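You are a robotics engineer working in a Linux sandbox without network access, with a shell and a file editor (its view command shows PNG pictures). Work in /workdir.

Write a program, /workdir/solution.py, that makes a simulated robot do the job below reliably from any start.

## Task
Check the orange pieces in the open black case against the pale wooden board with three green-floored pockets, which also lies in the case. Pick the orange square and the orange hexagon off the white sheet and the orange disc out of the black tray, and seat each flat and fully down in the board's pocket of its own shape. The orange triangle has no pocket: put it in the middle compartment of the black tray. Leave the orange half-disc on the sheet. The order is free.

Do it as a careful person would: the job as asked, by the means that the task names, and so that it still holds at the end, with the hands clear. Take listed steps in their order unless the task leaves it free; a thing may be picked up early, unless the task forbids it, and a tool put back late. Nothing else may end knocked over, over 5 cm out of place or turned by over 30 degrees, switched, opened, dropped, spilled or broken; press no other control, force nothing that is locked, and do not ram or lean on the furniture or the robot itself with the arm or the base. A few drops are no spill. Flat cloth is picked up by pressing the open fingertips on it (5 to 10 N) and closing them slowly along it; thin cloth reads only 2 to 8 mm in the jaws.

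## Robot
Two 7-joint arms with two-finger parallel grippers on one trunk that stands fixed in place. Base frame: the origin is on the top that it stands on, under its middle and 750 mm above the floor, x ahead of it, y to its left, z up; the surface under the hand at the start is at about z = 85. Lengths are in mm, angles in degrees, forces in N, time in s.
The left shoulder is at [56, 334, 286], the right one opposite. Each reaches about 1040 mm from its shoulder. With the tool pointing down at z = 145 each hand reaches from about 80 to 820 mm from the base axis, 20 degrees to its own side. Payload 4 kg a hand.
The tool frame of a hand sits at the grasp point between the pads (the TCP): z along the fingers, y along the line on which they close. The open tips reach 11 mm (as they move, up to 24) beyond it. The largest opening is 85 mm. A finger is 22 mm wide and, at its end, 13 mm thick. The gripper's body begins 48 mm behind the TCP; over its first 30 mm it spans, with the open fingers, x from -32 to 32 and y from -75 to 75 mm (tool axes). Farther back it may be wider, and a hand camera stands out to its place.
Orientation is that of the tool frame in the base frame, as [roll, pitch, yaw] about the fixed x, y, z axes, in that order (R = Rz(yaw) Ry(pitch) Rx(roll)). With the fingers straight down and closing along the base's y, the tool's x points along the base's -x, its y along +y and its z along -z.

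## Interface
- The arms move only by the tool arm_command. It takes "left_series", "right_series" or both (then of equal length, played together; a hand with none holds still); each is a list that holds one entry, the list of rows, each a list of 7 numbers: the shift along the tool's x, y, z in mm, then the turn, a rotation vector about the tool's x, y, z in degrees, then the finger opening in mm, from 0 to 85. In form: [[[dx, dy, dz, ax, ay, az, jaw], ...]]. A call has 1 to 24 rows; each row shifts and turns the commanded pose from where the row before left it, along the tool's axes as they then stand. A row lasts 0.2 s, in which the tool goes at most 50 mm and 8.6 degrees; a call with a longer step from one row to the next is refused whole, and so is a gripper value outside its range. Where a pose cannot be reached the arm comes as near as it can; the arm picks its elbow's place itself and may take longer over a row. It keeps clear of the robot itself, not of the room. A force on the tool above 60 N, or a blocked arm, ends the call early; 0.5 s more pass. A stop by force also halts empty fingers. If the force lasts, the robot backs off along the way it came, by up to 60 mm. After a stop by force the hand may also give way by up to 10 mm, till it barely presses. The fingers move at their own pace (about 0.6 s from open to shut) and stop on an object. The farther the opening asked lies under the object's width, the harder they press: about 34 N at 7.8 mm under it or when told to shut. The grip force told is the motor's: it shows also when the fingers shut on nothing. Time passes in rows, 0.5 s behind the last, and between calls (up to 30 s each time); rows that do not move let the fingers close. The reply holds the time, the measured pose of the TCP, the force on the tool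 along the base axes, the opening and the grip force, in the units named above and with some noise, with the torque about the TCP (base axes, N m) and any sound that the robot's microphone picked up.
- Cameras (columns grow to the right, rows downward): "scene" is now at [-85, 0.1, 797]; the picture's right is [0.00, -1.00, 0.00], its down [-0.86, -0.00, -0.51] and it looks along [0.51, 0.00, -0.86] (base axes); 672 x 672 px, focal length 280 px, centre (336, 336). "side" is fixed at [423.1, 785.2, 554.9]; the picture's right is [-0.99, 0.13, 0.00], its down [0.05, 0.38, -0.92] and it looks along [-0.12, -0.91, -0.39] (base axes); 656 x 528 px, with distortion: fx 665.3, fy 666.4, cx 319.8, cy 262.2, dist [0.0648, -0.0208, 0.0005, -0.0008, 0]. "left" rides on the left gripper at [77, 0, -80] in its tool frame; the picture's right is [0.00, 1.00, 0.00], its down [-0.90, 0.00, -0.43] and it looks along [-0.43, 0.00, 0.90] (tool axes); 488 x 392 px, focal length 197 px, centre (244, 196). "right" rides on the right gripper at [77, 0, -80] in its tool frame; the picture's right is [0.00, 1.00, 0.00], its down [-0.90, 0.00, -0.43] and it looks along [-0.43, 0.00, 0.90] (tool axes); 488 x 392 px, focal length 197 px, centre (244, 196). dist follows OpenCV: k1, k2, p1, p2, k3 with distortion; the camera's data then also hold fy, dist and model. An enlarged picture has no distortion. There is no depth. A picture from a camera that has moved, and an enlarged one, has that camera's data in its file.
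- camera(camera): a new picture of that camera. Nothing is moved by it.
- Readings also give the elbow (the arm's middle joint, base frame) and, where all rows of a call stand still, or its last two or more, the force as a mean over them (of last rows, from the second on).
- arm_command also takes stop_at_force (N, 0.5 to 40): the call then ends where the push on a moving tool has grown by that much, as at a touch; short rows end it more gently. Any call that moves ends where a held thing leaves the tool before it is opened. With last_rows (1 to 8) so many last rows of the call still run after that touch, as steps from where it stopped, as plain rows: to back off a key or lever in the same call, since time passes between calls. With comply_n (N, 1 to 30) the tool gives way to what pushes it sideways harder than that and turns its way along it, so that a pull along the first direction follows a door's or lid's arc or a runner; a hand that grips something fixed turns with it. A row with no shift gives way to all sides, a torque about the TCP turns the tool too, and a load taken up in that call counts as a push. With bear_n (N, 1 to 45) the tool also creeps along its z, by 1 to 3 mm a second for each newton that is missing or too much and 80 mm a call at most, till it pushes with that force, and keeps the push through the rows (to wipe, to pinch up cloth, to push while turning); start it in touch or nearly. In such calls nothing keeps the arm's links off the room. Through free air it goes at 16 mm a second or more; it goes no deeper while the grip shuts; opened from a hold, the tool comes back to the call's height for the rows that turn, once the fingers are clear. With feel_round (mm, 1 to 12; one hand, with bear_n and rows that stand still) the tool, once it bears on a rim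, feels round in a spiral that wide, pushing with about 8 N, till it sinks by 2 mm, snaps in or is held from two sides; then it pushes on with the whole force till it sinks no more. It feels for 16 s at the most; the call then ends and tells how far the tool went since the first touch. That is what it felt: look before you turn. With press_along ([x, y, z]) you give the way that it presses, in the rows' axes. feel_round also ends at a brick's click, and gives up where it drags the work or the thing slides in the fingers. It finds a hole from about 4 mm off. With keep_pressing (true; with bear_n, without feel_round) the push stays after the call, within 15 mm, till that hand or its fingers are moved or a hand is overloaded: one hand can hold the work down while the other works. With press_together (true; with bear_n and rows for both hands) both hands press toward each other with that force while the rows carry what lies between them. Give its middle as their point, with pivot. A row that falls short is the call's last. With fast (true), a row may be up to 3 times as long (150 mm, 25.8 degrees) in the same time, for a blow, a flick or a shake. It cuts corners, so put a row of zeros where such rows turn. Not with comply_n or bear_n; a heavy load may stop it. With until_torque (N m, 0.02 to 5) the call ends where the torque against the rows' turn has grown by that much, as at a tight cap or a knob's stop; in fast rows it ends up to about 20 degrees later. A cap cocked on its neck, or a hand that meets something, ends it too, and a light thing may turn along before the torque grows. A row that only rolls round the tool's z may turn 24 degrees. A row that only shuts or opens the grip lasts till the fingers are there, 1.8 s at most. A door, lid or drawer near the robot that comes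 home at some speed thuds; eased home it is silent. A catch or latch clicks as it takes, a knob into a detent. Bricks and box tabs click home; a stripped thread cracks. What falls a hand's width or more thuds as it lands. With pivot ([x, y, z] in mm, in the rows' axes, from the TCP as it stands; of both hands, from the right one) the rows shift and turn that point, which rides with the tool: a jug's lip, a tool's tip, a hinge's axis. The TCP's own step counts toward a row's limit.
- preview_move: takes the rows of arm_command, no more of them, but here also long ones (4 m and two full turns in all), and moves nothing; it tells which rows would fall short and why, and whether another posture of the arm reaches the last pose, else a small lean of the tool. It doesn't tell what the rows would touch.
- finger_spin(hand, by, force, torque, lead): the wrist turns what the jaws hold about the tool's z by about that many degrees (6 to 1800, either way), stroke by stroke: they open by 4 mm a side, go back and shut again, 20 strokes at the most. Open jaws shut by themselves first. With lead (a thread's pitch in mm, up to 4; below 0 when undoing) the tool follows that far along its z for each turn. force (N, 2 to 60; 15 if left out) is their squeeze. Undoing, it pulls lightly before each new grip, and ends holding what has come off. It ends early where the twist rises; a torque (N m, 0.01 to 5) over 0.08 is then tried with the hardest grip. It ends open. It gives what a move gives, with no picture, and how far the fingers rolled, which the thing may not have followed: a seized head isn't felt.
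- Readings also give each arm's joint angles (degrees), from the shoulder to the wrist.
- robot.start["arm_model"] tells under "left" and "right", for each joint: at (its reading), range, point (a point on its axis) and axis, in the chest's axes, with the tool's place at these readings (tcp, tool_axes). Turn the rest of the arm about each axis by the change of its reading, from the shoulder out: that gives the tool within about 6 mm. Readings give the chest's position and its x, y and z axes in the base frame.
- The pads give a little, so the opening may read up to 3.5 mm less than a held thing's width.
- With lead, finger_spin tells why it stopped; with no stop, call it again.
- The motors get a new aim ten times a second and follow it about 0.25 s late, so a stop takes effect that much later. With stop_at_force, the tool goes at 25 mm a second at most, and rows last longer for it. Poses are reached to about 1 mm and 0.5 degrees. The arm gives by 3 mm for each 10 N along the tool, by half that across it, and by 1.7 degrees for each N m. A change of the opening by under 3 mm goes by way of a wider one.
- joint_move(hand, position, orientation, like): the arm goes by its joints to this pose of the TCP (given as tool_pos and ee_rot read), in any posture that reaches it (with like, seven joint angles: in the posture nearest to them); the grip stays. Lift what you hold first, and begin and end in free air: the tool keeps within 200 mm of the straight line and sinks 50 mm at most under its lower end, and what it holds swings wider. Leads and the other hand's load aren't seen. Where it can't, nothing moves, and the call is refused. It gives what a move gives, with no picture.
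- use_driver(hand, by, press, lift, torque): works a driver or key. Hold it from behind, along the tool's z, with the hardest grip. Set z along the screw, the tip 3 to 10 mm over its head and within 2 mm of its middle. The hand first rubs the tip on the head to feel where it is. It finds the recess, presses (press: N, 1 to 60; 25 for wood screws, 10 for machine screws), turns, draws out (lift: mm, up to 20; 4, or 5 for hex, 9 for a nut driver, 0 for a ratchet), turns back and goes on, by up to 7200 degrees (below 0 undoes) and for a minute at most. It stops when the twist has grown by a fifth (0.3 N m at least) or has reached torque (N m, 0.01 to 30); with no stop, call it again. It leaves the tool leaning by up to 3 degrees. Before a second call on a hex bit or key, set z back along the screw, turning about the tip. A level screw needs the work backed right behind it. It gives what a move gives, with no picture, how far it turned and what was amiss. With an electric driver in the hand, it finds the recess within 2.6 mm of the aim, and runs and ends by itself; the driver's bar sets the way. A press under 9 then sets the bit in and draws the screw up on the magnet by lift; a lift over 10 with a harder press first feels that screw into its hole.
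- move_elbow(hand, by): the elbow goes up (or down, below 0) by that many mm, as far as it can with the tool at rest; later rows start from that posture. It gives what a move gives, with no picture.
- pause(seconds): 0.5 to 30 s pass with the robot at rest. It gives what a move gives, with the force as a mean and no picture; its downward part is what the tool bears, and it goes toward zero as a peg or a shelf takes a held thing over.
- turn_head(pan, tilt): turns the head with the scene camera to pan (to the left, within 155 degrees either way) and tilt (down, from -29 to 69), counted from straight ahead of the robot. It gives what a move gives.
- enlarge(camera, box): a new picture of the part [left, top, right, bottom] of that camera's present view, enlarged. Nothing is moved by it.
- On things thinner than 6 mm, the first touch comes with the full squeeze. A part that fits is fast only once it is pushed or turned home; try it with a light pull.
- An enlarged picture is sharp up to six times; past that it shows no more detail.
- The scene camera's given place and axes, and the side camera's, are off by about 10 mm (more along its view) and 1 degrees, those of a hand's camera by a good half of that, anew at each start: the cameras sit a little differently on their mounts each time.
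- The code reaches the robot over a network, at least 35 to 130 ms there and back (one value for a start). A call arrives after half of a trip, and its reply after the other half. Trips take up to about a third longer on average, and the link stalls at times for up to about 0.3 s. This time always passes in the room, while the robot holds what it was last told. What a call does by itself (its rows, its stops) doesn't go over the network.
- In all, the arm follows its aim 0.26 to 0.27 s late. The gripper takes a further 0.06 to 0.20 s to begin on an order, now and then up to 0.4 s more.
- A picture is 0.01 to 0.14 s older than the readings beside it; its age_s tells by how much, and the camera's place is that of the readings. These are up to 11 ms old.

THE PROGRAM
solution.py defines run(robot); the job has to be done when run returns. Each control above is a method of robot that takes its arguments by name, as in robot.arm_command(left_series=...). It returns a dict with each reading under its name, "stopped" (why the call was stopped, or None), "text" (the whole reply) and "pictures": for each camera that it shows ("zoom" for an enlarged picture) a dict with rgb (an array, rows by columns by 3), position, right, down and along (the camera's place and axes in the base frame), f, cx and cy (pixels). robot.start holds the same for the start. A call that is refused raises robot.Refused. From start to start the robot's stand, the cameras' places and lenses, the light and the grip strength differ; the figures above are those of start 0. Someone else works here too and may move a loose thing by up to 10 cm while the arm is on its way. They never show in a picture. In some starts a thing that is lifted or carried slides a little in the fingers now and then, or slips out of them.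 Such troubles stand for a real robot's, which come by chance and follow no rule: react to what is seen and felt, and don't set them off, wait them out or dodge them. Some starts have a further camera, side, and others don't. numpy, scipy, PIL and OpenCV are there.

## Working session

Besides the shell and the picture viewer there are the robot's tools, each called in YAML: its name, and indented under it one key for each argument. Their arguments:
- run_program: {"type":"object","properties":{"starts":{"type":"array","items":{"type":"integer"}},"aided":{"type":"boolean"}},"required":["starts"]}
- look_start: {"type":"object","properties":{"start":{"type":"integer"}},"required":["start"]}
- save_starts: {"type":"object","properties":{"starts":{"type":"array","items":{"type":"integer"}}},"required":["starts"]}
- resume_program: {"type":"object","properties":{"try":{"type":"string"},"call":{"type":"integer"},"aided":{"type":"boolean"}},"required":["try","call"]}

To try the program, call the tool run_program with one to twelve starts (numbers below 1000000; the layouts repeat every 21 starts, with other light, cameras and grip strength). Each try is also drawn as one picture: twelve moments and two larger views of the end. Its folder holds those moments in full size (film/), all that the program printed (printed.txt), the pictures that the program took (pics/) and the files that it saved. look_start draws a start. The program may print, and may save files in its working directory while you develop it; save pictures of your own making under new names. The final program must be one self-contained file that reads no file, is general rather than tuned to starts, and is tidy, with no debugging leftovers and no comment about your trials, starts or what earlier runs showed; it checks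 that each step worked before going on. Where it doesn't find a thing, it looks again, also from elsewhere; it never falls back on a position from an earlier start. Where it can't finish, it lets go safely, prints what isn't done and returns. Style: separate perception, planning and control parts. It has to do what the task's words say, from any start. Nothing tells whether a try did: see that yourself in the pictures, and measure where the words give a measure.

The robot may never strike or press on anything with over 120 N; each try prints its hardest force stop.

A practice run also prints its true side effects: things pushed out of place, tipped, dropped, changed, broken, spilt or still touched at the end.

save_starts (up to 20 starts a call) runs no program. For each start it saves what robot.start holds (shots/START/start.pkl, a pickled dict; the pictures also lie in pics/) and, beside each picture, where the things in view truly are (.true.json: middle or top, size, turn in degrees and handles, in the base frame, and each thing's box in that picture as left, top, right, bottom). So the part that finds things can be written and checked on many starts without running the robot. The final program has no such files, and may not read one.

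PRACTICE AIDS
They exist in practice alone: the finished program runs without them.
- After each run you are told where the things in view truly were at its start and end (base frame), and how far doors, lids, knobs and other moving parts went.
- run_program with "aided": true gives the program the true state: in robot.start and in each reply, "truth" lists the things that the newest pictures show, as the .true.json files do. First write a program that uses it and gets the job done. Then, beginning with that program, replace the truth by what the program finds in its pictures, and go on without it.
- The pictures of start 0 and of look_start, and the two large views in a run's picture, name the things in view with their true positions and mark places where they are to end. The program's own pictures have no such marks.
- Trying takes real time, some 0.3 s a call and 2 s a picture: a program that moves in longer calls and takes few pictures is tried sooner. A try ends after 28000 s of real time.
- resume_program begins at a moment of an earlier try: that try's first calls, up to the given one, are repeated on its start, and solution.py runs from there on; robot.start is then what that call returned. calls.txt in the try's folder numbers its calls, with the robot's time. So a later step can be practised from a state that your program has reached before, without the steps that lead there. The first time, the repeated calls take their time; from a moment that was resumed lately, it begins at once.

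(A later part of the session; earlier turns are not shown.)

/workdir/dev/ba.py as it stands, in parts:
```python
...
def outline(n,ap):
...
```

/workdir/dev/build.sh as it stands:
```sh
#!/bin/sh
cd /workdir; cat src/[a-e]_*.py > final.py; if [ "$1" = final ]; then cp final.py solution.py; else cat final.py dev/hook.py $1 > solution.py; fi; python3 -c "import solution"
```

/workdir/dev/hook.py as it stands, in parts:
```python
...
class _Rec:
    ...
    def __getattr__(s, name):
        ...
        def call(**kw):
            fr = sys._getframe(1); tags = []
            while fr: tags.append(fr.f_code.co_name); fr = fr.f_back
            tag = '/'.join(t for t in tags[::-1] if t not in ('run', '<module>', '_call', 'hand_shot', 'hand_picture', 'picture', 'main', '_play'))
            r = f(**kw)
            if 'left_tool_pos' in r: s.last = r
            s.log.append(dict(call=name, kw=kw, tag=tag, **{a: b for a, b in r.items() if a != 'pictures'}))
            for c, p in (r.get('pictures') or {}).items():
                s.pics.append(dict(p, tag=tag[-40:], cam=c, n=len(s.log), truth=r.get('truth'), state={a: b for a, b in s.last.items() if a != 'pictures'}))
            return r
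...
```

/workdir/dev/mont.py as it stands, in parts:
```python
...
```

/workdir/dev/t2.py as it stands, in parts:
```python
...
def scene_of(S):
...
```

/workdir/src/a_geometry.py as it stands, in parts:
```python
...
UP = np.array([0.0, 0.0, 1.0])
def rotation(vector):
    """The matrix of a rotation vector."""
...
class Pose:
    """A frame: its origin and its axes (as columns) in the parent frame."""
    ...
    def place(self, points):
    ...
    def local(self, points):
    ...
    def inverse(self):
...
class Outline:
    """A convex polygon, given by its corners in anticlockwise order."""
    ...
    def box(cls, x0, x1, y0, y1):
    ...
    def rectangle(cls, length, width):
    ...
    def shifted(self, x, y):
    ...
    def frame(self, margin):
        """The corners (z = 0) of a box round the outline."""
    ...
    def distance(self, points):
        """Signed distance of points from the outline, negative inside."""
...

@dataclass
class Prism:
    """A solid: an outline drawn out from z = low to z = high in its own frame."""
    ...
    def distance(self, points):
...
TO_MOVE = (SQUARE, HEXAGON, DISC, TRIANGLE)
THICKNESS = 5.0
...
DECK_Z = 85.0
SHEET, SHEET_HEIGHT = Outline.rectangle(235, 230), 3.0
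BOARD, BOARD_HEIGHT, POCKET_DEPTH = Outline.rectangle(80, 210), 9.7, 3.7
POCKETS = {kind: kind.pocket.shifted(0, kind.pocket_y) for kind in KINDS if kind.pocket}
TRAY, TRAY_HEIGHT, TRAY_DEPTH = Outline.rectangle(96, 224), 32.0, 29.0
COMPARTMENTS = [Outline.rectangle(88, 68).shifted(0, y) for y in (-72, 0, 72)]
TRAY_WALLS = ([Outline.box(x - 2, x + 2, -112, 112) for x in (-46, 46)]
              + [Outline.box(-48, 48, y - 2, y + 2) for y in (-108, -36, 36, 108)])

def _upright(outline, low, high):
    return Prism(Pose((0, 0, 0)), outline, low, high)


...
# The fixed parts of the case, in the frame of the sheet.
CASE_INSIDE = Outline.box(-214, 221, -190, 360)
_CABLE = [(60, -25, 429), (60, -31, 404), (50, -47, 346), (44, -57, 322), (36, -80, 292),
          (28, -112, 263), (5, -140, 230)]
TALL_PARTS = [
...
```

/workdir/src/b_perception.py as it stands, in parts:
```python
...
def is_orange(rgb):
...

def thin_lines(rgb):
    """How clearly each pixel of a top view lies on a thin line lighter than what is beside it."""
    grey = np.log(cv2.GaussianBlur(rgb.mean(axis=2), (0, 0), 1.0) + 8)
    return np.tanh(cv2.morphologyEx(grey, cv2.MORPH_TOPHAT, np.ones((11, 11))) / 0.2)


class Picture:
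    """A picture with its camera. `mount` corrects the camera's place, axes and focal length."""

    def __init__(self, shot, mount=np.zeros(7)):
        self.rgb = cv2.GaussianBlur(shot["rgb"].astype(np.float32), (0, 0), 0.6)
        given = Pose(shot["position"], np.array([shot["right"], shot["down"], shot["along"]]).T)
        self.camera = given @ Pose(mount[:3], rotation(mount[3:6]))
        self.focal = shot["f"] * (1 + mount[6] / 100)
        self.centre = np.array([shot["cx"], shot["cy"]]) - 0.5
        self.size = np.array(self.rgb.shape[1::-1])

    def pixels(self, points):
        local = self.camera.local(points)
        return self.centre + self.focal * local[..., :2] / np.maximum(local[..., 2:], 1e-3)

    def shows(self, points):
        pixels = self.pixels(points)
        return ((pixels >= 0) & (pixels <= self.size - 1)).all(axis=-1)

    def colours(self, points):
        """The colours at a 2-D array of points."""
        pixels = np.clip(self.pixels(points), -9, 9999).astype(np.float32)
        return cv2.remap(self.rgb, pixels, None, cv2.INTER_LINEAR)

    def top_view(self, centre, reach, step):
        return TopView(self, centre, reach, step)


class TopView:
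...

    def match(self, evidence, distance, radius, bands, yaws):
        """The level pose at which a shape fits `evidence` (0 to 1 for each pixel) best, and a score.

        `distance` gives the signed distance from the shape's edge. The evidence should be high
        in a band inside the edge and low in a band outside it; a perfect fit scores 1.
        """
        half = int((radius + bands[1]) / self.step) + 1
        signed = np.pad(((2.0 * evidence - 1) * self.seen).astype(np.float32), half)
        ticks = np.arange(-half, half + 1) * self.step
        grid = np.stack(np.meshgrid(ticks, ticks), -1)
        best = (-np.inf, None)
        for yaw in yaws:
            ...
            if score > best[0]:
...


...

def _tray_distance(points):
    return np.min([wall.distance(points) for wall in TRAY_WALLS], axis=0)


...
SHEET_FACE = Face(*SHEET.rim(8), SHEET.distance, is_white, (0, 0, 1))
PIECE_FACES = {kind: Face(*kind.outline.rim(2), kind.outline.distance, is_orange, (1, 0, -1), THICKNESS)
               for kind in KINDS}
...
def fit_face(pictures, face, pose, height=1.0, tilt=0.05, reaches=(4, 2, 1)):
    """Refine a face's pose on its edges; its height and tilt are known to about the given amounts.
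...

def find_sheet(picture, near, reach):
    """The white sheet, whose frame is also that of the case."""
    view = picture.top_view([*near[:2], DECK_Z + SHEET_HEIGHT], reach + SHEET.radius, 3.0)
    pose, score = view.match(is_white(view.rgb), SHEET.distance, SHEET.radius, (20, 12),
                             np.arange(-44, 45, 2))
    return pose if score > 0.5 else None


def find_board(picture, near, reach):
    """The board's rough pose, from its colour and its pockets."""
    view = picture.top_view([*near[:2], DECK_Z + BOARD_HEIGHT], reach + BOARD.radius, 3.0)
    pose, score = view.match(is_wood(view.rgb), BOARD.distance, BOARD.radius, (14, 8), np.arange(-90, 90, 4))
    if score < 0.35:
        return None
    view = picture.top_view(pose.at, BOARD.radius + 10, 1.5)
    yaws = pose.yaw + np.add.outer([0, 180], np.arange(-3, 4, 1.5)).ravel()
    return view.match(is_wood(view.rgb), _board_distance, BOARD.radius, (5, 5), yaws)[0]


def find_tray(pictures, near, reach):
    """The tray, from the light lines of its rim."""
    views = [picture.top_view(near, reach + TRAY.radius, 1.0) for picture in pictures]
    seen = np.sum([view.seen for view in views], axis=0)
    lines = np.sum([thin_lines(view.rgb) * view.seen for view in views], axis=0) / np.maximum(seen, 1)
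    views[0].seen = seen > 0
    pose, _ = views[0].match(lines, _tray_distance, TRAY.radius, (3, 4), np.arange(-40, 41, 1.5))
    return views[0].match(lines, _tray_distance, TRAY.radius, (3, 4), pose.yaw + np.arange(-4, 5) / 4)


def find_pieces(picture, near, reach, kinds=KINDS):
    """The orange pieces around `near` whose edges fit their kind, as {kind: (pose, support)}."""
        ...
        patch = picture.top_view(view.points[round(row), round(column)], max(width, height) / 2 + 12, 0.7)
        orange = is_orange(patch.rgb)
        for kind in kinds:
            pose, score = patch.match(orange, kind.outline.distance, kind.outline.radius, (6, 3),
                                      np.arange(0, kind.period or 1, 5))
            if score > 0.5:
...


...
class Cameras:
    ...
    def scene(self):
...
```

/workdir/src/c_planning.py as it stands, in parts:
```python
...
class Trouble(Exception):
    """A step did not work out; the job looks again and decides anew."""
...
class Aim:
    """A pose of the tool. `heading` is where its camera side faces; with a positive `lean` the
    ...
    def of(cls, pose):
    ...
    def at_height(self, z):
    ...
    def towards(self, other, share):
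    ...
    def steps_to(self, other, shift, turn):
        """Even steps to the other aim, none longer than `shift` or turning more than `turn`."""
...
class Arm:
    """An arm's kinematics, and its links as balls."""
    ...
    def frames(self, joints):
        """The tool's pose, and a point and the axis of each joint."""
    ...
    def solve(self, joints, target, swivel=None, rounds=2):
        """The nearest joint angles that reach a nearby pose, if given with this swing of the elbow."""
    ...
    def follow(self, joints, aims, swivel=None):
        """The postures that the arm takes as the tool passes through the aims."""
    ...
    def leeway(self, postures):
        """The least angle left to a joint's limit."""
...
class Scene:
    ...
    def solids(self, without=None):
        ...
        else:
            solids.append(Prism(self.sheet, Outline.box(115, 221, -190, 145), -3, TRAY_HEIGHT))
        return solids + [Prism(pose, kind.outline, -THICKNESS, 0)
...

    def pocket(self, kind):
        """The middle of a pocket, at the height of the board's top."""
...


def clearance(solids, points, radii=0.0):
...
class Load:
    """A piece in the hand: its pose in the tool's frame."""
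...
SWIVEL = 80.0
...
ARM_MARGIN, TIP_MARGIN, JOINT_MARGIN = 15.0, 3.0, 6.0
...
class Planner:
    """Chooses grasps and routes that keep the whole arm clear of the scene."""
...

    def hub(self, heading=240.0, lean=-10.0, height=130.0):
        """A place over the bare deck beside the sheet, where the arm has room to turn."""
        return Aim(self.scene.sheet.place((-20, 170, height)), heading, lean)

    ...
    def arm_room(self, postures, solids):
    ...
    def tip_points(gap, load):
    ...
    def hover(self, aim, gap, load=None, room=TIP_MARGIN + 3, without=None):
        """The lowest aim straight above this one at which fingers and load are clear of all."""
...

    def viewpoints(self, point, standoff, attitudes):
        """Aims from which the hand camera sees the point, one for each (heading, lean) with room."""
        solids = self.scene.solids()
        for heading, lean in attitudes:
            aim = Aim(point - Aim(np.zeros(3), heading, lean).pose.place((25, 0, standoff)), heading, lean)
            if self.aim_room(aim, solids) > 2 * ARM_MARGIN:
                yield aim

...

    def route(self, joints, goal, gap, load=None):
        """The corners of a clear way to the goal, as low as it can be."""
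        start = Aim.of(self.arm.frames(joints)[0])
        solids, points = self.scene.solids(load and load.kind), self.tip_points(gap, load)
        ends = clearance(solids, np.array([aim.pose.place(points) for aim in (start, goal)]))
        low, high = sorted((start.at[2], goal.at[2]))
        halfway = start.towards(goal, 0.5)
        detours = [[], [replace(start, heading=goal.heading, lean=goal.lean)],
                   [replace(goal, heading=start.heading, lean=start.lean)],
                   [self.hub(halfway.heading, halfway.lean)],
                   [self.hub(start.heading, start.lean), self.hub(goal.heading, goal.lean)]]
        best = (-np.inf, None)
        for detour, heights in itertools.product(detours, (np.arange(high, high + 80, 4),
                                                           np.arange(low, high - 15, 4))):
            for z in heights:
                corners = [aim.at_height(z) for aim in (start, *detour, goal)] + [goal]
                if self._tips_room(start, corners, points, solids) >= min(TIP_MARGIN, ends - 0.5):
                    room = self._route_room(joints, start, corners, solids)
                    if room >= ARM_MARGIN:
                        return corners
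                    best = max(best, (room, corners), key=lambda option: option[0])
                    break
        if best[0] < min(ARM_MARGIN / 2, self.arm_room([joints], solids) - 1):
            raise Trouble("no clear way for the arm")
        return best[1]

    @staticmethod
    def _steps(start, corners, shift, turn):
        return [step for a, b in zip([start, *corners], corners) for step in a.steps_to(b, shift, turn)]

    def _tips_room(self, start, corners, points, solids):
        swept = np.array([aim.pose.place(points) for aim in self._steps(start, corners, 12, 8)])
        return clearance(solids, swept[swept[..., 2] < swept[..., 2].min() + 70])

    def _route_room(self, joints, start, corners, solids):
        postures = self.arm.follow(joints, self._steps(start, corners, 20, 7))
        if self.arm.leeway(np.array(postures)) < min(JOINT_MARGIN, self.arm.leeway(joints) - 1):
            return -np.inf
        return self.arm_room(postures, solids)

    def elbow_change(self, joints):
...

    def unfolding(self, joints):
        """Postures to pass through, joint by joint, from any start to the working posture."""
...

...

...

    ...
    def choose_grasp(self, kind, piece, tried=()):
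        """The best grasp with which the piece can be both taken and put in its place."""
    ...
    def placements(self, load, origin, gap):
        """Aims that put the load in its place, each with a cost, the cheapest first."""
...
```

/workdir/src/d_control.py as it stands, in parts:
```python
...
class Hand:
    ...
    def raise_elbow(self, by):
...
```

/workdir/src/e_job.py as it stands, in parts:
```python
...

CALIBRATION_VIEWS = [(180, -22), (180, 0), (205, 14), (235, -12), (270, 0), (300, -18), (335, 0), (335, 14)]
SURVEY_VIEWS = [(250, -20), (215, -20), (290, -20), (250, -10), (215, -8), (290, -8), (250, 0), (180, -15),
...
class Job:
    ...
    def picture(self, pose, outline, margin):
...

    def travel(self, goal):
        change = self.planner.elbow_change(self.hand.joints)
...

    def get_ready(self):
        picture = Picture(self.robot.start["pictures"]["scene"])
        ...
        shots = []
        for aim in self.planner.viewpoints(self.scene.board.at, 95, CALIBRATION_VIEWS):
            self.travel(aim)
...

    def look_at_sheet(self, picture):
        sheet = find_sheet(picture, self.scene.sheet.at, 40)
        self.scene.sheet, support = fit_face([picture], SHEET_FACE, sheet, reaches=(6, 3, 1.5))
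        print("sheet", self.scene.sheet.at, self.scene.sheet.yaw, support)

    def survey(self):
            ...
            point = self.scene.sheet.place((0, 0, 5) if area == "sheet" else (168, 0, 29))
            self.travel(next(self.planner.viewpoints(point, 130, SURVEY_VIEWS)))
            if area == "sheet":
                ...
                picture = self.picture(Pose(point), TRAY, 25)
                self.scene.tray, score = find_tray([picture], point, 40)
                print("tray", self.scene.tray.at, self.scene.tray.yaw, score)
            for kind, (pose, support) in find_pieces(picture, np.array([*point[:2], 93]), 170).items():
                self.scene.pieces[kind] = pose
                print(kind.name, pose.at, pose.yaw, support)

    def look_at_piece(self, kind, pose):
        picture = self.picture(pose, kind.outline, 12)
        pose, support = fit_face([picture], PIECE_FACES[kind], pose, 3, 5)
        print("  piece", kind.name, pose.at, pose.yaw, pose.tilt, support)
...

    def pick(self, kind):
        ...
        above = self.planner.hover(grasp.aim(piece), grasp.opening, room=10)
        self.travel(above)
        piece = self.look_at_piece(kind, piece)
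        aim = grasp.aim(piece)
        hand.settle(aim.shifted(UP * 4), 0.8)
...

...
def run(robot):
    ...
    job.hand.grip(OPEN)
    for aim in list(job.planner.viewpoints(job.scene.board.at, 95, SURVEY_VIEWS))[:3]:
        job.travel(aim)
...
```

```bash
cd /workdir && wc -l src/* && cat runs/006_start0/calls.txt | cut -c1-150 | head -30; python3 dev/mont.py runs/006_start0 "range(8)" 4; python3 -c "
import pickle
o=pickle.load(open('runs/006_start0/out.pkl','rb'))
for l in o['log']:
    if 'left_tool_pos' in l: print(l['call'],l['tag'][-30:],l['time'],l['left_tool_pos'],l['left_ee_rot'],l['left_joint angles'],l['kw'].get('by',''))
"
```

```text
  233 src/a_geometry.py
  299 src/b_perception.py
  466 src/c_planning.py
  113 src/d_control.py
  133 src/e_job.py
 1244 total
1 3.4 s joint_move
2 5.7 s joint_move
3 5.8 s enlarge
4 11.7 s arm_command
5 17.3 s arm_command
6 19.3 s arm_command
7 19.4 s enlarge
8 21.1 s move_elbow
9 25.2 s arm_command
10 25.3 s enlarge
11 26.5 s move_elbow
12 29.9 s arm_command
13 30.0 s enlarge
14 31.5 s move_elbow
15 35.6 s arm_command
16 35.7 s enlarge
17 36.9 s move_elbow
18 40.3 s arm_command
19 40.4 s enlarge
20 43.9 s move_elbow
21 49.4 s arm_command
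22 49.5 s enlarge
23 52.8 s move_elbow
24 56.3 s arm_command
25 56.4 s enlarge
26 63.1 s arm_command
27 64.4 s move_elbow
joint_move un_code/get_ready/take_posture 3.4 [423.2, 221.4, 309.8] [-176.8, -5.1, -155.8] [-37.6, 45.3, -98.3, 91.4, 39.5, 92.3, 96.0] 
joint_move un_code/get_ready/take_posture 5.7 [447.3, 198.4, 267.4] [-179.9, -11.9, -129.8] [-31.9, 57.1, -99.5, 89.5, 45.8, 93.4, 65.8] 
arm_command ain/_run_code/get_ready/follow 11.7 [447.5, 198.9, 268.2] [-179.9, -11.9, -129.9] [-32.0, 57.0, -99.6, 89.5, 45.8, 93.4, 65.9] 
arm_command n_code/get_ready/travel/follow 17.3 [293.9, 39.6, 268.4] [179.8, 13.7, -155.2] [8.1, 39.5, -90.7, 102.4, 50.2, 90.2, 47.7] 
arm_command n_code/get_ready/travel/follow 19.3 [286.8, 32.0, 194.0] [179.9, 13.6, -155.2] [13.4, 44.7, -83.8, 110.1, 56.4, 82.1, 39.4] 
move_elbow e/get_ready/travel/raise_elbow 21.1 [287.1, 32.1, 193.8] [179.9, 13.6, -155.2] [15.4, 62.5, -101.8, 110.2, 66.4, 102.8, 27.2] -110.03847907921153
arm_command n_code/get_ready/travel/follow 25.2 [312.2, 66.0, 182.3] [-179.6, -11.9, -125.0] [-10.7, 69.3, -107.7, 112.9, 60.6, 85.7, 17.7] 
move_elbow e/get_ready/travel/raise_elbow 26.5 [312.3, 65.9, 182.5] [-179.6, -11.9, -125.0] [-12.2, 64.9, -103.6, 112.8, 57.8, 80.6, 21.1] 35.90004158931015
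arm_command n_code/get_ready/travel/follow 29.9 [286.7, 55.2, 189.8] [179.9, 0.2, -90.2] [-1.3, 49.9, -91.6, 111.2, 51.4, 77.8, -15.9] 
move_elbow e/get_ready/travel/raise_elbow 31.5 [286.6, 55.3, 189.7] [179.9, 0.1, -90.3] [1.3, 62.1, -103.2, 111.3, 59.2, 91.1, -25.9] -77.90064244542634
arm_command n_code/get_ready/travel/follow 35.6 [259.9, 75.3, 177.0] [-179.9, -17.9, -59.9] [-11.4, 53.7, -107.9, 134.0, 69.3, 69.4, -69.1] 
move_elbow e/get_ready/travel/raise_elbow 36.9 [259.8, 75.3, 177.0] [-179.9, -17.9, -59.9] [-9.0, 58.4, -111.2, 134.0, 70.6, 75.8, -71.9] -37.21958827123774
arm_command n_code/get_ready/travel/follow 40.3 [263.6, 40.7, 189.4] [180.0, -0.1, -25.1] [3.2, 53.5, -95.5, 112.0, 54.2, 81.3, -89.2] 
move_elbow code/survey/travel/raise_elbow 43.9 [263.8, 40.8, 189.7] [179.9, -0.2, -25.1] [5.0, 61.1, -102.7, 112.1, 58.8, 89.7, -95.2] -57.05658413480273
arm_command _run_code/survey/travel/follow 49.4 [470.5, 59.8, 213.2] [179.7, -20.0, -109.5] [-12.9, 80.2, -115.6, 88.4, 69.9, 97.9, 26.7] 
move_elbow code/survey/travel/raise_elbow 52.8 [470.8, 59.9, 213.3] [179.7, -19.9, -109.6] [-17.7, 65.8, -96.0, 88.1, 53.8, 80.5, 37.0] 101.97708203844735
arm_command _run_code/survey/travel/follow 56.3 [595.2, 62.1, 231.9] [179.9, -19.9, -70.1] [-15.0, 59.8, -84.5, 75.6, 55.7, 73.1, 10.8] 
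arm_command le_as_main/_run_code/pick/grip 63.1 [595.1, 62.0, 231.9] [179.9, -19.9, -70.1] [-15.1, 59.8, -84.6, 75.7, 55.7, 73.0, 10.8] 
move_elbow n_code/pick/travel/raise_elbow 64.4 [595.3, 61.4, 231.7] [179.9, -19.9, -70.2] [-14.8, 65.9, -94.4, 75.6, 65.1, 80.0, 6.5] -36.06378398678709
```

View /workdir/m1.png

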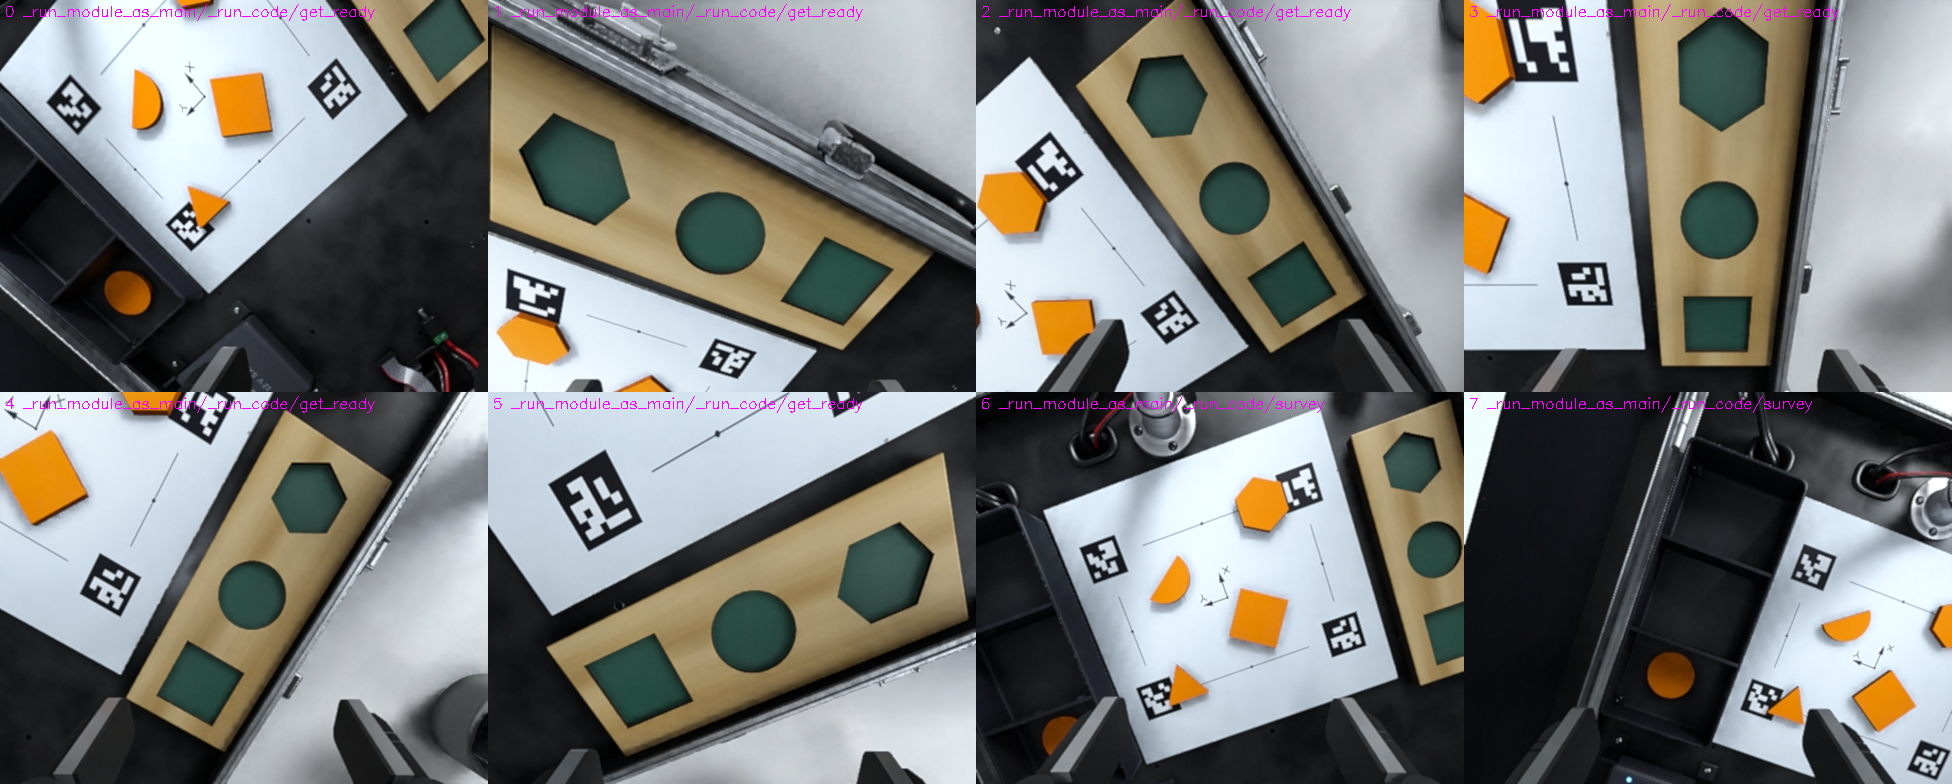

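```bash
cd /workdir && cat > dev/t4.py <<'EOF'
import sys; sys.path.insert(0,'dev')
from t2 import *
ims=[]
for r,i,m,S in [('006_start0',7,[-0.02,2.16,5.45,-0.27,0.22,-0.29,-0.11],(450,0)),('006_start0',0,[-0.02,2.16,5.45,-0.27,0.22,-0.29,-0.11],(450,0)),('004_start3',5,np.zeros(7),(450,0)),('005_start1',4,[4.94,-2.06,5,0.07,0.29,0.01,0],(400,50))]:
    o=pickle.load(open('runs/'+r+'/out.pkl','rb')); p=Picture(o['pics'][i],np.array(m))
    v=p.top_view(np.array([S[0]+168,S[1]+2,117]),140,.6)
    g=np.log(v.rgb.mean(2)+8); g=np.clip((g-np.log(10))/(np.log(90)-np.log(10)),0,1)*255
    im=cv2.cvtColor(g.astype('u1'),cv2.COLOR_GRAY2BGR); im2=im.copy()
    for w in TRAY_WALLS: cv2.polylines(im2,[np.int32(w.corners/.6+233)],True,(0,0,255))
    ims.append(np.vstack([im,im2]))
cv2.imwrite('m1.png',np.hstack(ims))
EOF
python3 dev/t4.py
```

```text
(no output)
```

View /workdir/m1.png

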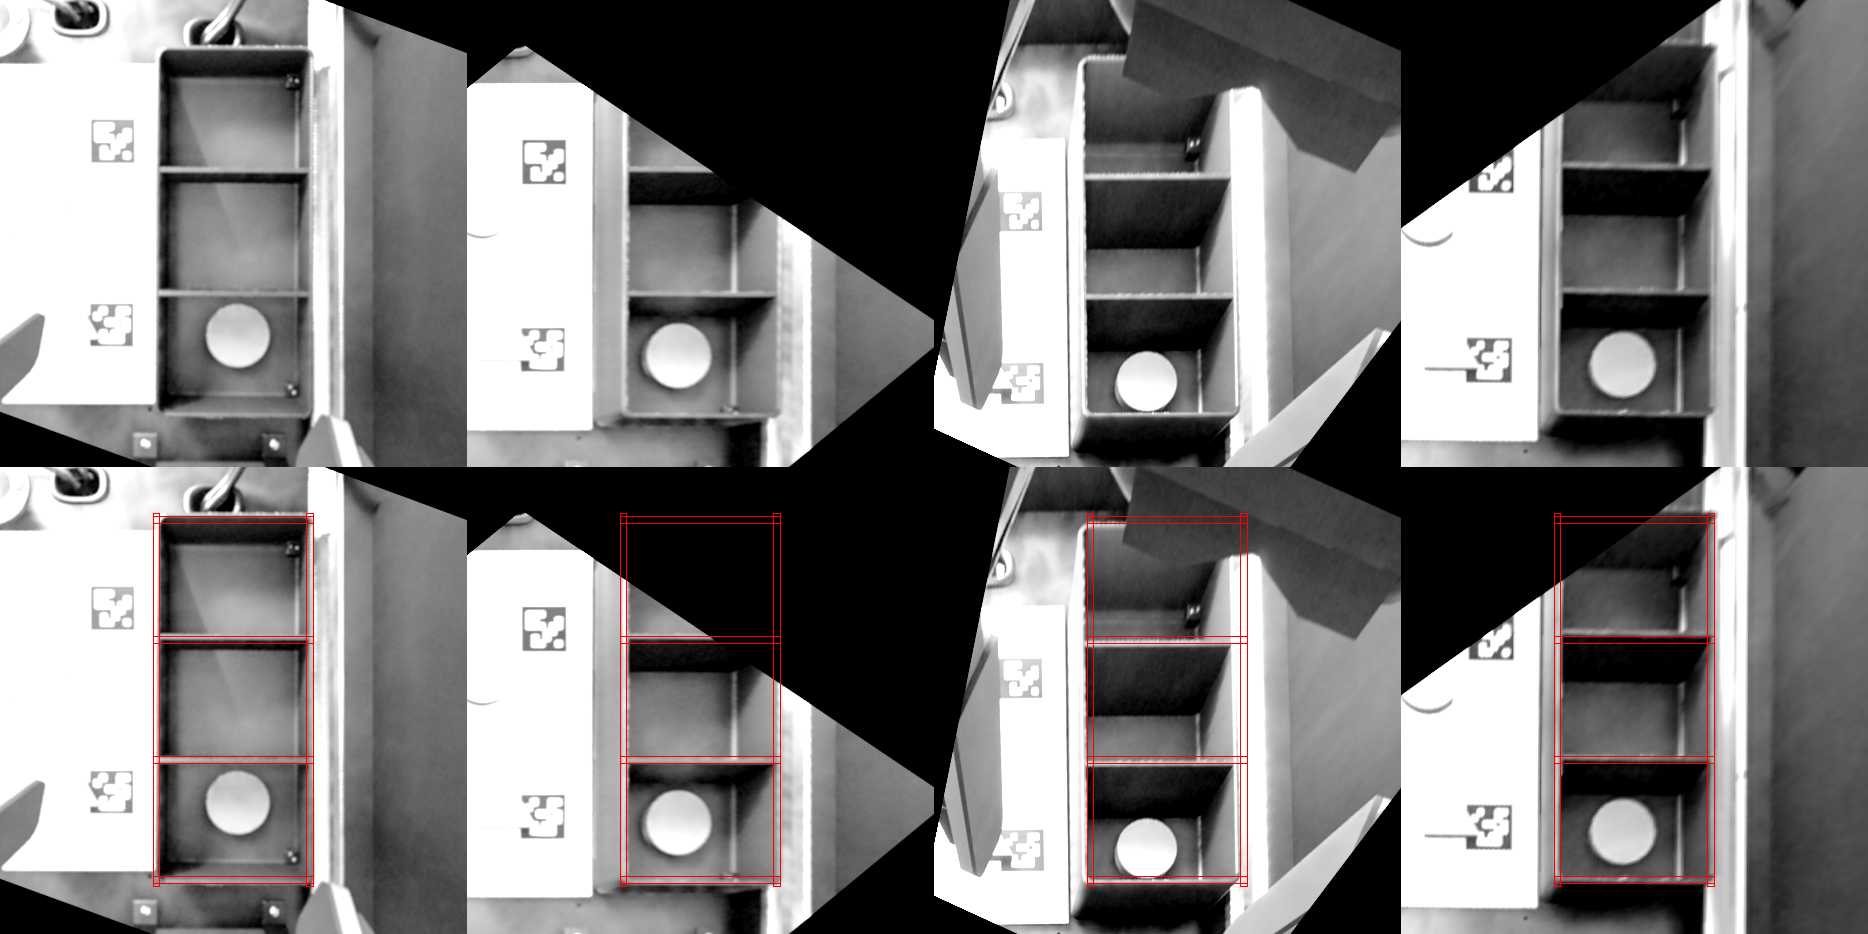

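```bash
cd /workdir && python3 - <<'EOF'
p='src/a_geometry.py'; s=open(p).read()
a=s.index('TRAY, TRAY_HEIGHT'); b=s.index('\n\ndef _upright')
s=s[:a]+'''TRAY, TRAY_HEIGHT, TRAY_DEPTH = Outline.rectangle(94, 224), 32.0, 29.0
COMPARTMENTS = [Outline.rectangle(88, 71.4).shifted(0, y) for y in (-73.8, 0, 73.8)]
TRAY_WALLS = ([Outline.rectangle(3, 224).shifted(x, 0) for x in (-45.5, 45.5)]
              + [Outline.rectangle(94, 2.6).shifted(0, y) for y in (-110.7, -36.9, 36.9, 110.7)])
'''+s[b:]
s=s.replace('''CASE_INSIDE = Outline.box(-214, 221, -190, 360)
''','''CASE_INSIDE = Outline.box(-214, 221, -190, 360)
BEHIND_SHEET = Outline.box(115, 221, -190, 145)                       # where the tray has room
''')
open(p,'w').write(s)

p='src/b_perception.py'; s=open(p).read()
a=s.index('def thin_lines'); b=s.index('class Picture')
s=s[:a]+s[b:]
a=s.index('    def match(self, evidence'); b=s.index('@dataclass\nclass Face')
s=s[:a]+'''    def _best_fit(self, evidence, stencil, distance, radius, yaws):
        """The level pose at which a stencil, drawn from a shape's signed distance, scores highest."""
        half = int(radius / self.step) + 1
        evidence = np.atleast_3d(evidence) * self.seen[..., None]
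        evidence = np.pad(evidence.astype(np.float32), [(half, half), (half, half), (0, 0)])
        ticks = np.arange(-half, half + 1) * self.step
        grid = np.stack(np.meshgrid(ticks, ticks), -1)
        best = (None, -np.inf)
        for yaw in yaws:
            weights = stencil(distance(grid @ rotation(UP * yaw)[:2, :2])).astype(np.float32)
            _, score, _, (column, row) = cv2.minMaxLoc(cv2.matchTemplate(evidence, weights, cv2.TM_CCORR))
            if score > best[1]:
                best = (Pose.level(self.points[row, column], yaw), score)
        return best

    def match_colour(self, colour, distance, radius, bands, yaws):
        """Where a shape has this colour in a band inside its edge and lacks it in a band outside.

        Gives the pose and a score, which is 1 for a perfect fit.
        """
        def stencil(depth):
            inner, outer = (depth <= 0) & (depth > -bands[0]), (depth > 0) & (depth < bands[1])
            return (inner / inner.sum() - outer / outer.sum()) / 2

        return self._best_fit(2.0 * colour(self.rgb) - 1, stencil, distance, radius + bands[1], yaws)

    def match_shade(self, distance, radius, yaws):
        """Where it gets lighter, however faintly, on leaving a shape. Gives the pose and a score."""
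        shade = np.log(cv2.GaussianBlur(self.rgb.mean(axis=2), (0, 0), 0.8) + 8)
        rise = np.dstack(np.gradient(shade, self.step))
        rise /= np.linalg.norm(rise, axis=2, keepdims=True) + 0.04

        def stencil(depth):
            band = np.exp(-(depth / self.step) ** 2)
            return np.dstack(np.gradient(depth, self.step)) * (band / band.sum())[..., None]

        return self._best_fit(rise, stencil, distance, radius + 3, yaws)


'''+s[b:]
s=s.replace('''def _tray_distance(points):
    return np.min([wall.distance(points) for wall in TRAY_WALLS], axis=0)''','''def _compartment_distance(points):
    return np.min([compartment.distance(points) for compartment in COMPARTMENTS], axis=0)''')
a=s.index('def find_sheet('); b=s.index('def find_pieces(')
s=s[:a]+'''def find_sheet(picture, near, reach):
    """The white sheet's rough pose; its frame is also that of the case."""
    view = picture.top_view([*near[:2], DECK_Z + SHEET_HEIGHT], reach + SHEET.radius, 3.0)
    pose, score = view.match_colour(is_white, SHEET.distance, SHEET.radius, (20, 12), np.arange(-44, 45, 2))
    return pose if score > 0.5 else None


def find_board(picture, near, reach):
    """The board's rough pose, from its colour and its pockets."""
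    view = picture.top_view([*near[:2], DECK_Z + BOARD_HEIGHT], reach + BOARD.radius, 3.0)
    pose, score = view.match_colour(is_wood, BOARD.distance, BOARD.radius, (14, 8), np.arange(-90, 90, 4))
    if score < 0.35:
        return None
    view = picture.top_view(pose.at, BOARD.radius + 10, 1.5)
    yaws = pose.yaw + np.add.outer([0, 180], np.arange(-3, 4, 1.5)).ravel()
    return view.match_colour(is_wood, _board_distance, BOARD.radius, (5, 5), yaws)[0]


def find_tray(picture, near, reach):
    """The tray's pose, from its rim, which is lighter than the walls below it, and a score."""
    view = picture.top_view(near.at, reach + TRAY.radius, 1.2)
    pose, _ = view.match_shade(_compartment_distance, TRAY.radius, near.yaw + np.arange(-20, 21, 1.0))
    view = picture.top_view(pose.at, TRAY.radius, 0.7)
    return view.match_shade(_compartment_distance, TRAY.radius, pose.yaw + np.arange(-2, 3) / 3)


'''+s[b:]
s=s.replace('''        orange = is_orange(patch.rgb)
''','').replace('''patch.match(orange, kind.outline.distance, kind.outline.radius, (6, 3),
                                      np.arange''','''patch.match_colour(is_orange, kind.outline.distance, kind.outline.radius, (6, 3),
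                                             np.arange''')
open(p,'w').write(s)

p='src/c_planning.py'; s=open(p).read()
s=s.replace("Outline.box(115, 221, -190, 145), -3","BEHIND_SHEET, -3")
a=s.index('    def route(self'); b=s.index('    def unfolding(')
s=s[:a]+'''    def route(self, joints, goal, gap, load=None):
        """The stops of a clear way to the goal. Before each leg the elbow is swung back out."""
        start = Aim.of(self.arm.frames(joints)[0])
        halfway, low = start.towards(goal, 0.5), min(start.at[2], goal.at[2])
        out_first, out_last = self._outwards(start), self._outwards(goal)
        detours = [[], [halfway], [out_last], [out_first], [out_first, out_last], [self.hub(halfway)],
                   [self.hub(start), self.hub(goal)], [out_first, self.hub(halfway), out_last]]
        needed = min(ARM_MARGIN, self.arm_room([joints], self.scene.solids()) - 1)
        best = (-np.inf, None)
        for detour in detours:
            stops = [self.hover(aim.at_height(low), gap, load) for aim in detour] + [goal]
            room, posture = np.inf, joints
            for stop in stops:
                if room > best[0]:
                    leg_room, _, posture = self.leg(self.elbow_out(posture), stop, gap, load)
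                    room = min(room, leg_room)
            if room >= needed:
                return stops
            best = max(best, (room, stops), key=lambda option: option[0])
        if best[0] < min(needed, ARM_MARGIN / 2):
            raise Trouble("no clear way for the arm")
        return best[1]

    def _outwards(self, aim):
        """The aim moved so that the wrist draws away from the ring light."""
        away = (aim.pose.place(-300 * UP) - self.scene.sheet.at) * [1, 1, 0]
        return aim.shifted(70 * away / np.linalg.norm(away))

    def leg(self, joints, goal, gap, load):
        """The best of a straight, a low and a high way: the arm's room, the corners, the end posture."""
        start = Aim.of(self.arm.frames(joints)[0])
        solids, points = self.scene.solids(), self.tip_points(gap, load)
        ends = clearance(solids, np.array([aim.pose.place(points) for aim in (start, goal)]))
        families = [[[goal]]] + [
            ([start.at_height(z), goal.at_height(z), goal] for z in np.arange(level, level + 80, 4))
            for level in sorted((start.at[2], goal.at[2]))]
        best = (-np.inf, None, joints)
        for family in families:
            corners = next((corners for corners in family if self._tip_room(start, corners, points, solids)
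                            >= min(TIP_MARGIN, ends - 0.5)), None)
            if corners and best[0] < ARM_MARGIN + 10:
                postures = np.array(self.arm.follow(joints, self._steps(start, corners, 20, 7)))
                if self.arm.leeway(postures) >= min(JOINT_MARGIN, self.arm.leeway(joints) - 1):
                    option = (self.arm_room(postures, solids), corners, postures[-1])
                    best = option if option[0] > best[0] + 1 else best
        return best

    @staticmethod
    def _steps(start, corners, shift, turn):
        return [step for a, b in zip([start, *corners], corners) for step in a.steps_to(b, shift, turn)]

    def _tip_room(self, start, corners, points, solids):
        swept = np.array([aim.pose.place(points) for aim in self._steps(start, corners, 10, 8)])
        return clearance(solids, swept)

    def elbow_out(self, joints):
        """The posture with the elbow back at its usual swing, if that is worth doing and safe."""
        tool, swivel, postures = self.arm.frames(joints)[0], self.arm.swivel(joints), [joints]
        if abs(swivel - SWIVEL) < 8:
            return joints
        for angle in np.linspace(swivel, SWIVEL, 7)[1:]:
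            postures.append(self.arm.solve(postures[-1], tool, angle))
        solids = self.scene.solids()
        needed = min(ARM_MARGIN, self.arm_room([joints], solids) - 1)
        safe = self.arm_room(postures, solids) >= needed and self.arm.leeway(np.array(postures)) > 3
        return postures[-1] if safe else joints

    def elbow_change(self, joints):
        """By how much the elbow rises as it swings back out."""
        before, after = (self.arm.frames(q)[1][Arm.ELBOW, 2] for q in (joints, self.elbow_out(joints)))
        return float(after - before)

'''+s[b:]
s=s.replace('''    def hub(self, heading=240.0, lean=-10.0, height=130.0):
        """A place over the bare deck beside the sheet, where the arm has room to turn."""
        return Aim(self.scene.sheet.place((-20, 170, height)), heading, lean)''','''    def hub(self, aim):
        """The aim moved over the bare deck beside the sheet, where the arm has room to turn."""
        return replace(aim, at=self.scene.sheet.place((-20, 160, 60)))''')
s=s.replace('''    def viewpoints(self, point, standoff, attitudes):
        """Aims from which the hand camera sees the point, one for each (heading, lean) with room."""
        solids = self.scene.solids()
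        for heading, lean in attitudes:
            aim = Aim(point - Aim(np.zeros(3), heading, lean).pose.place((25, 0, standoff)), heading, lean)
''','''    def viewpoints(self, point, views):
        """Aims with room from which the hand camera sees the point. A view is a heading, a lean
        and the point's place in the tool's frame."""
        solids = self.scene.solids()
        for heading, lean, in_tool in views:
            aim = Aim(point - Aim(np.zeros(3), heading, lean).pose.place(in_tool), heading, lean)
''')
s=s.replace('''    def pocket(self, kind):''','''    def floor_under(self, kind, pose):
        """The height of the highest surface that a piece at this pose can lie on."""
        corners = pose.place(np.c_[kind.outline.corners, np.zeros(len(kind.outline.corners))])
        if self.board and BOARD.distance(self.board.local(pose.at)) < 0:
            sunk = any(pocket.distance(self.board.local(corners)).max() < 1 for pocket in POCKETS.values())
            return self.board.at[2] - POCKET_DEPTH * sunk
        if self.tray and TRAY.distance(self.tray.local(pose.at)) < 0:
            return self.tray.at[2] - TRAY_DEPTH + 1
        return self.sheet.at[2] - SHEET_HEIGHT * (SHEET.distance(self.sheet.local(pose.at)) > 0)

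    def pocket(self, kind):''')
open(p,'w').write(s)

p='src/e_job.py'; s=open(p).read()
a=s.index('CALIBRATION_VIEWS'); b=s.index('SQUEEZE')
s=s[:a]+'''CALIBRATION_VIEWS = [(180, 0, (25, 45, 85)), (195, 16, (25, -20, 100)), (235, -14, (30, 50, 95)),
                     (270, 0, (35, -45, 100)), (270, -20, (35, 45, 105)), (300, -14, (30, -35, 90)),
                     (335, 0, (25, 35, 90))]
SURVEY_VIEWS = [(heading, lean, (25, 0, 130)) for lean in (-20, -10, 0)
                for heading in (270, 240, 300, 210, 330, 180)]
'''+s[b:]
a=s.index('    def travel('); b=s.index('    def get_ready')
s=s[:a]+'''    def swing_elbow_out(self):
        change = self.planner.elbow_change(self.hand.joints)
        if change:
            self.hand.raise_elbow(change)

    def travel(self, goal):
        hand = self.hand
        for stop in self.planner.route(hand.joints, goal, hand.gap, self.load):
            self.swing_elbow_out()
            room, corners, _ = self.planner.leg(hand.joints, stop, hand.gap, self.load)
            print("   leg", stop.at, round(stop.heading), round(stop.lean), round(room))
            if not corners:
                raise Trouble("no clear way for the hand")
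            hand.follow(corners)

'''+s[b:]
s=s.replace('self.scene.board.at, 95, CAL','self.scene.board.at, CAL').replace('point, 130, SURVEY','point, SURVEY').replace('job.scene.board.at, 95, SURVEY','job.scene.board.at, SURVEY')
s=s.replace('find_tray([picture], point, 40)','find_tray(picture, Pose(point, self.scene.sheet.axes), 40)')
s=s.replace('''        self.scene.sheet, support = fit_face([picture], SHEET_FACE, sheet, reaches=(6, 3, 1.5))''','''        self.scene.sheet, support = fit_face([picture], SHEET_FACE, sheet, 0.02, 0.01, (7, 4, 2))''')
s=s.replace('''                self.scene.pieces[kind] = pose
                print(kind.name, pose.at, pose.yaw, support)''','''                level = Pose.level([*pose.at[:2], self.scene.floor_under(kind, pose) + THICKNESS], pose.yaw)
                self.scene.pieces[kind], _ = fit_face([picture], PIECE_FACES[kind], level, 0.05)
                print(kind.name, pose.at, self.scene.pieces[kind].at, pose.yaw, support)''')
s=s.replace('''        self.travel(above)
        piece = self.look_at_piece(kind, piece)''','''        self.travel(above)
        self.swing_elbow_out()
        piece = self.look_at_piece(kind, piece, 0.1, 0.3)''')
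s=s.replace('''        self.travel(above)
        if kind.pocket:''','''        self.travel(above)
        self.swing_elbow_out()
        if kind.pocket:''')
s=s.replace('def look_at_piece(self, kind, pose):','def look_at_piece(self, kind, pose, height=0.3, tilt=3):').replace('pose, 3, 5)','pose, height, tilt)')
open(p,'w').write(s)
p='dev/hook.py'; s=open(p).read()
s=s.replace("if t not in ('run',","if not t.startswith('_') and t not in ('run', 'run_path',")
open(p,'w').write(s)
EOF
cat > dev/t4.py <<'EOF'
import sys; sys.path.insert(0,'dev')
from t2 import *
for r,i,m,S in [('006_start0',7,[-0.02,2.16,5.45,-0.27,0.22,-0.29,-0.11],(450,0)),('006_start0',0,[-0.02,2.16,5.45,-0.27,0.22,-0.29,-0.11],(450,0)),('006_start0',6,[-0.02,2.16,5.45,-0.27,0.22,-0.29,-0.11],(450,0)),('006_start0',5,[-0.02,2.16,5.45,-0.27,0.22,-0.29,-0.11],(450,0)),('004_start3',5,np.zeros(7),(450,0)),('005_start1',4,[4.94,-2.06,5,0.07,0.29,0.01,0],(400,50))]:
    o=pickle.load(open('runs/'+r+'/out.pkl','rb')); p=Picture(o['pics'][i],np.array(m)); t0=time.time()
    t,sc=find_tray(p,Pose([S[0]+160,S[1]+12,117]),60); print(t.at,t.yaw,sc,time.time()-t0)
s=pickle.load(open(f'shots/0/start.pkl','rb')); arm=Arm(s,'left')
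for S in [(450,0),(400,50),(400,0)]:
    sc=scene_of(S); P=Planner(arm,sc); q=np.array([-14.8,65.9,-94.4,75.6,65.1,80,6.5])
    def go(goal,gap,load=None):
        global q
        t0=time.time(); out=[]
        for stop in P.route(q,goal,gap,load):
            room,c,q=P.leg(P.elbow_out(q),stop,gap,load); out.append((round(room),len(c),round(arm.swivel(q))))
        print('   ',goal.at,round(goal.heading),goal.lean,out,round(time.time()-t0,1))
    exec(open('src/e_job.py').read().split('SQUEEZE')[0])
    for a in P.viewpoints(sc.board.at,CALIBRATION_VIEWS): go(a,85)
    for pt in (sc.sheet.at,sc.tray.at): go(next(P.viewpoints(pt,SURVEY_VIEWS)),85)
    for k in TO_MOVE:
        g=P.choose_grasp(k,sc.pieces[k]); a=g.aim(sc.pieces[k]); ld=Load(k,a.pose.inverse()@sc.pieces[k]); print(k.name)
        go(P.hover(a,g.opening,room=10),g.opening); del sc.pieces[k]
        c,pa=P.placements(ld,a,g.width)[0]; go(P.hover(pa,g.width,ld,7),g.width,ld); sc.pieces[k]=pa.pose@ld.pose@Pose([0,0,-3.7])
EOF
python3 dev/t4.py
```

```text
[618.4   0.7 117. ] 0.3333333333333333 0.7174345254898071 2.219637155532837
[618.9  74.2 117. ] 0.3333333333333333 0.48738694190979004 2.109804391860962
[618.1   1.2 117. ] 0.3333333333333333 0.41141068935394287 2.1269402503967285
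[ 342.  -120.9  117. ] -20.33333333333333 0.02747749537229538 2.1481096744537354
[612.4   3.4 117. ] -0.6666666666666667 0.4913185238838196 2.278925657272339
[567.9 122.7 117. ] 0.6666666666666669 0.6335984468460083 2.2149460315704346
    [270.4  38.4 197.7] 195 16 [(74, 1, 79), (37, 1, 82), (37, 1, 68)] 2.0
    [234.   55.  194.7] 270 0 [(56, 1, 70)] 0.2
    [324.   88.8 181.4] 270 -20 [(70, 1, 101)] 0.2
    [223.2  46.6 174.8] 300 -14 [(86, 1, 50)] 0.1
    [271.1  62.3 184.7] 335 0 [(62, 1, 75)] 0.1
    [450.   68.  201.6] 270 -20 [(26, 1, 108)] 0.2
    [618.   70.  230.6] 270 -20 [(51, 1, 86)] 0.2
square
    [431.6  26.  125.5] 237 -20 [(37, 1, 87)] 0.7
    [280.2  90.  128.2] 180 -20.0 [(24, 3, 94)] 0.3
hexagon
    [397.9 -59.4 125.9] 330 -20 [(17, 1, 26)] 0.4
    [277.9 -49.4 128.6] 330 -20.0 [(23, 1, 76)] 0.3
disc
    [619.   67.  148.1] 270 0 [(62, 1, 97), (20, 3, 83)] 5.0
    [278.   21.7 125.8] 210 -0.0 [(15, 3, 85), (31, 1, 83)] 6.0
triangle
    [506.2  61.1 125.7] 240 -10 [(28, 1, 92), (40, 1, 80)] 2.0
    [614.2   6.1 119.7] 240 -10.0 [(18, 3, 82)] 0.7
    [220.4  88.4 197.7] 195 16 [(32, 1, 82), (37, 1, 85), (37, 1, 63)] 6.5
    [184.  105.  194.7] 270 0 [(36, 1, 67)] 0.2
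    [274.  138.8 181.4] 270 -20 [(62, 1, 110)] 0.2
    [221.1 112.3 184.7] 335 0 [(75, 1, 37)] 0.2
    [400.  118.  201.6] 270 -20 [(26, 1, 122)] 0.2
    [568.  120.  230.6] 270 -20 [(51, 1, 85)] 0.3
square
    [381.6  76.  125.5] 237 -20 [(37, 1, 87)] 0.7
    [230.2 140.  128.2] 180 -20.0 [(24, 3, 94)] 0.3
hexagon
    [347.9  -9.4 125.9] 330 -20 [(17, 1, 20)] 0.4
    [227.9   0.6 128.6] 330 -20.0 [(23, 1, 75)] 0.2
disc
    [569.  117.  148.1] 270 0 [(48, 1, 105), (20, 3, 82)] 5.3
    [228.   68.3 125.8] 330 -0.0 [(15, 3, 76), (30, 1, 58)] 5.6
triangle
    [456.2 111.1 125.7] 240 -10 [(39, 1, 106), (40, 1, 91)] 2.0
    [564.2  56.1 119.7] 240 -10.0 [(18, 3, 82)] 0.6
    [220.4  38.4 197.7] 195 16 [(52, 1, 78), (37, 1, 81), (37, 1, 65)] 5.4
    [184.   55.  194.7] 270 0 [(37, 1, 68)] 0.1
    [274.   88.8 181.4] 270 -20 [(61, 1, 103)] 0.1
    [173.2  46.6 174.8] 300 -14 [(86, 1, 45)] 0.1
    [221.1  62.3 184.7] 335 0 [(49, 1, 77)] 0.1
    [400.   68.  201.6] 270 -20 [(26, 1, 114)] 0.2
    [568.   70.  230.6] 270 -20 [(51, 1, 86)] 0.3
square
    [381.6  26.  125.5] 237 -20 [(37, 1, 88)] 0.7
    [230.2  90.  128.2] 180 -20.0 [(24, 3, 95)] 0.3
hexagon
    [347.9 -59.4 125.9] 330 -20 [(17, 1, 25)] 0.5
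    [227.9 -49.4 128.6] 330 -20.0 [(23, 1, 76)] 0.3
disc
    [569.   67.  148.1] 270 0 [(55, 1, 101), (20, 3, 84)] 5.0
    [228.   21.7 125.8] 210 -0.0 [(15, 3, 87), (31, 1, 83)] 5.8
triangle
    [456.2  61.1 125.7] 240 -10 [(28, 1, 93), (40, 1, 80)] 2.0
    [564.2   6.1 119.7] 240 -10.0 [(18, 3, 82)] 0.6
```

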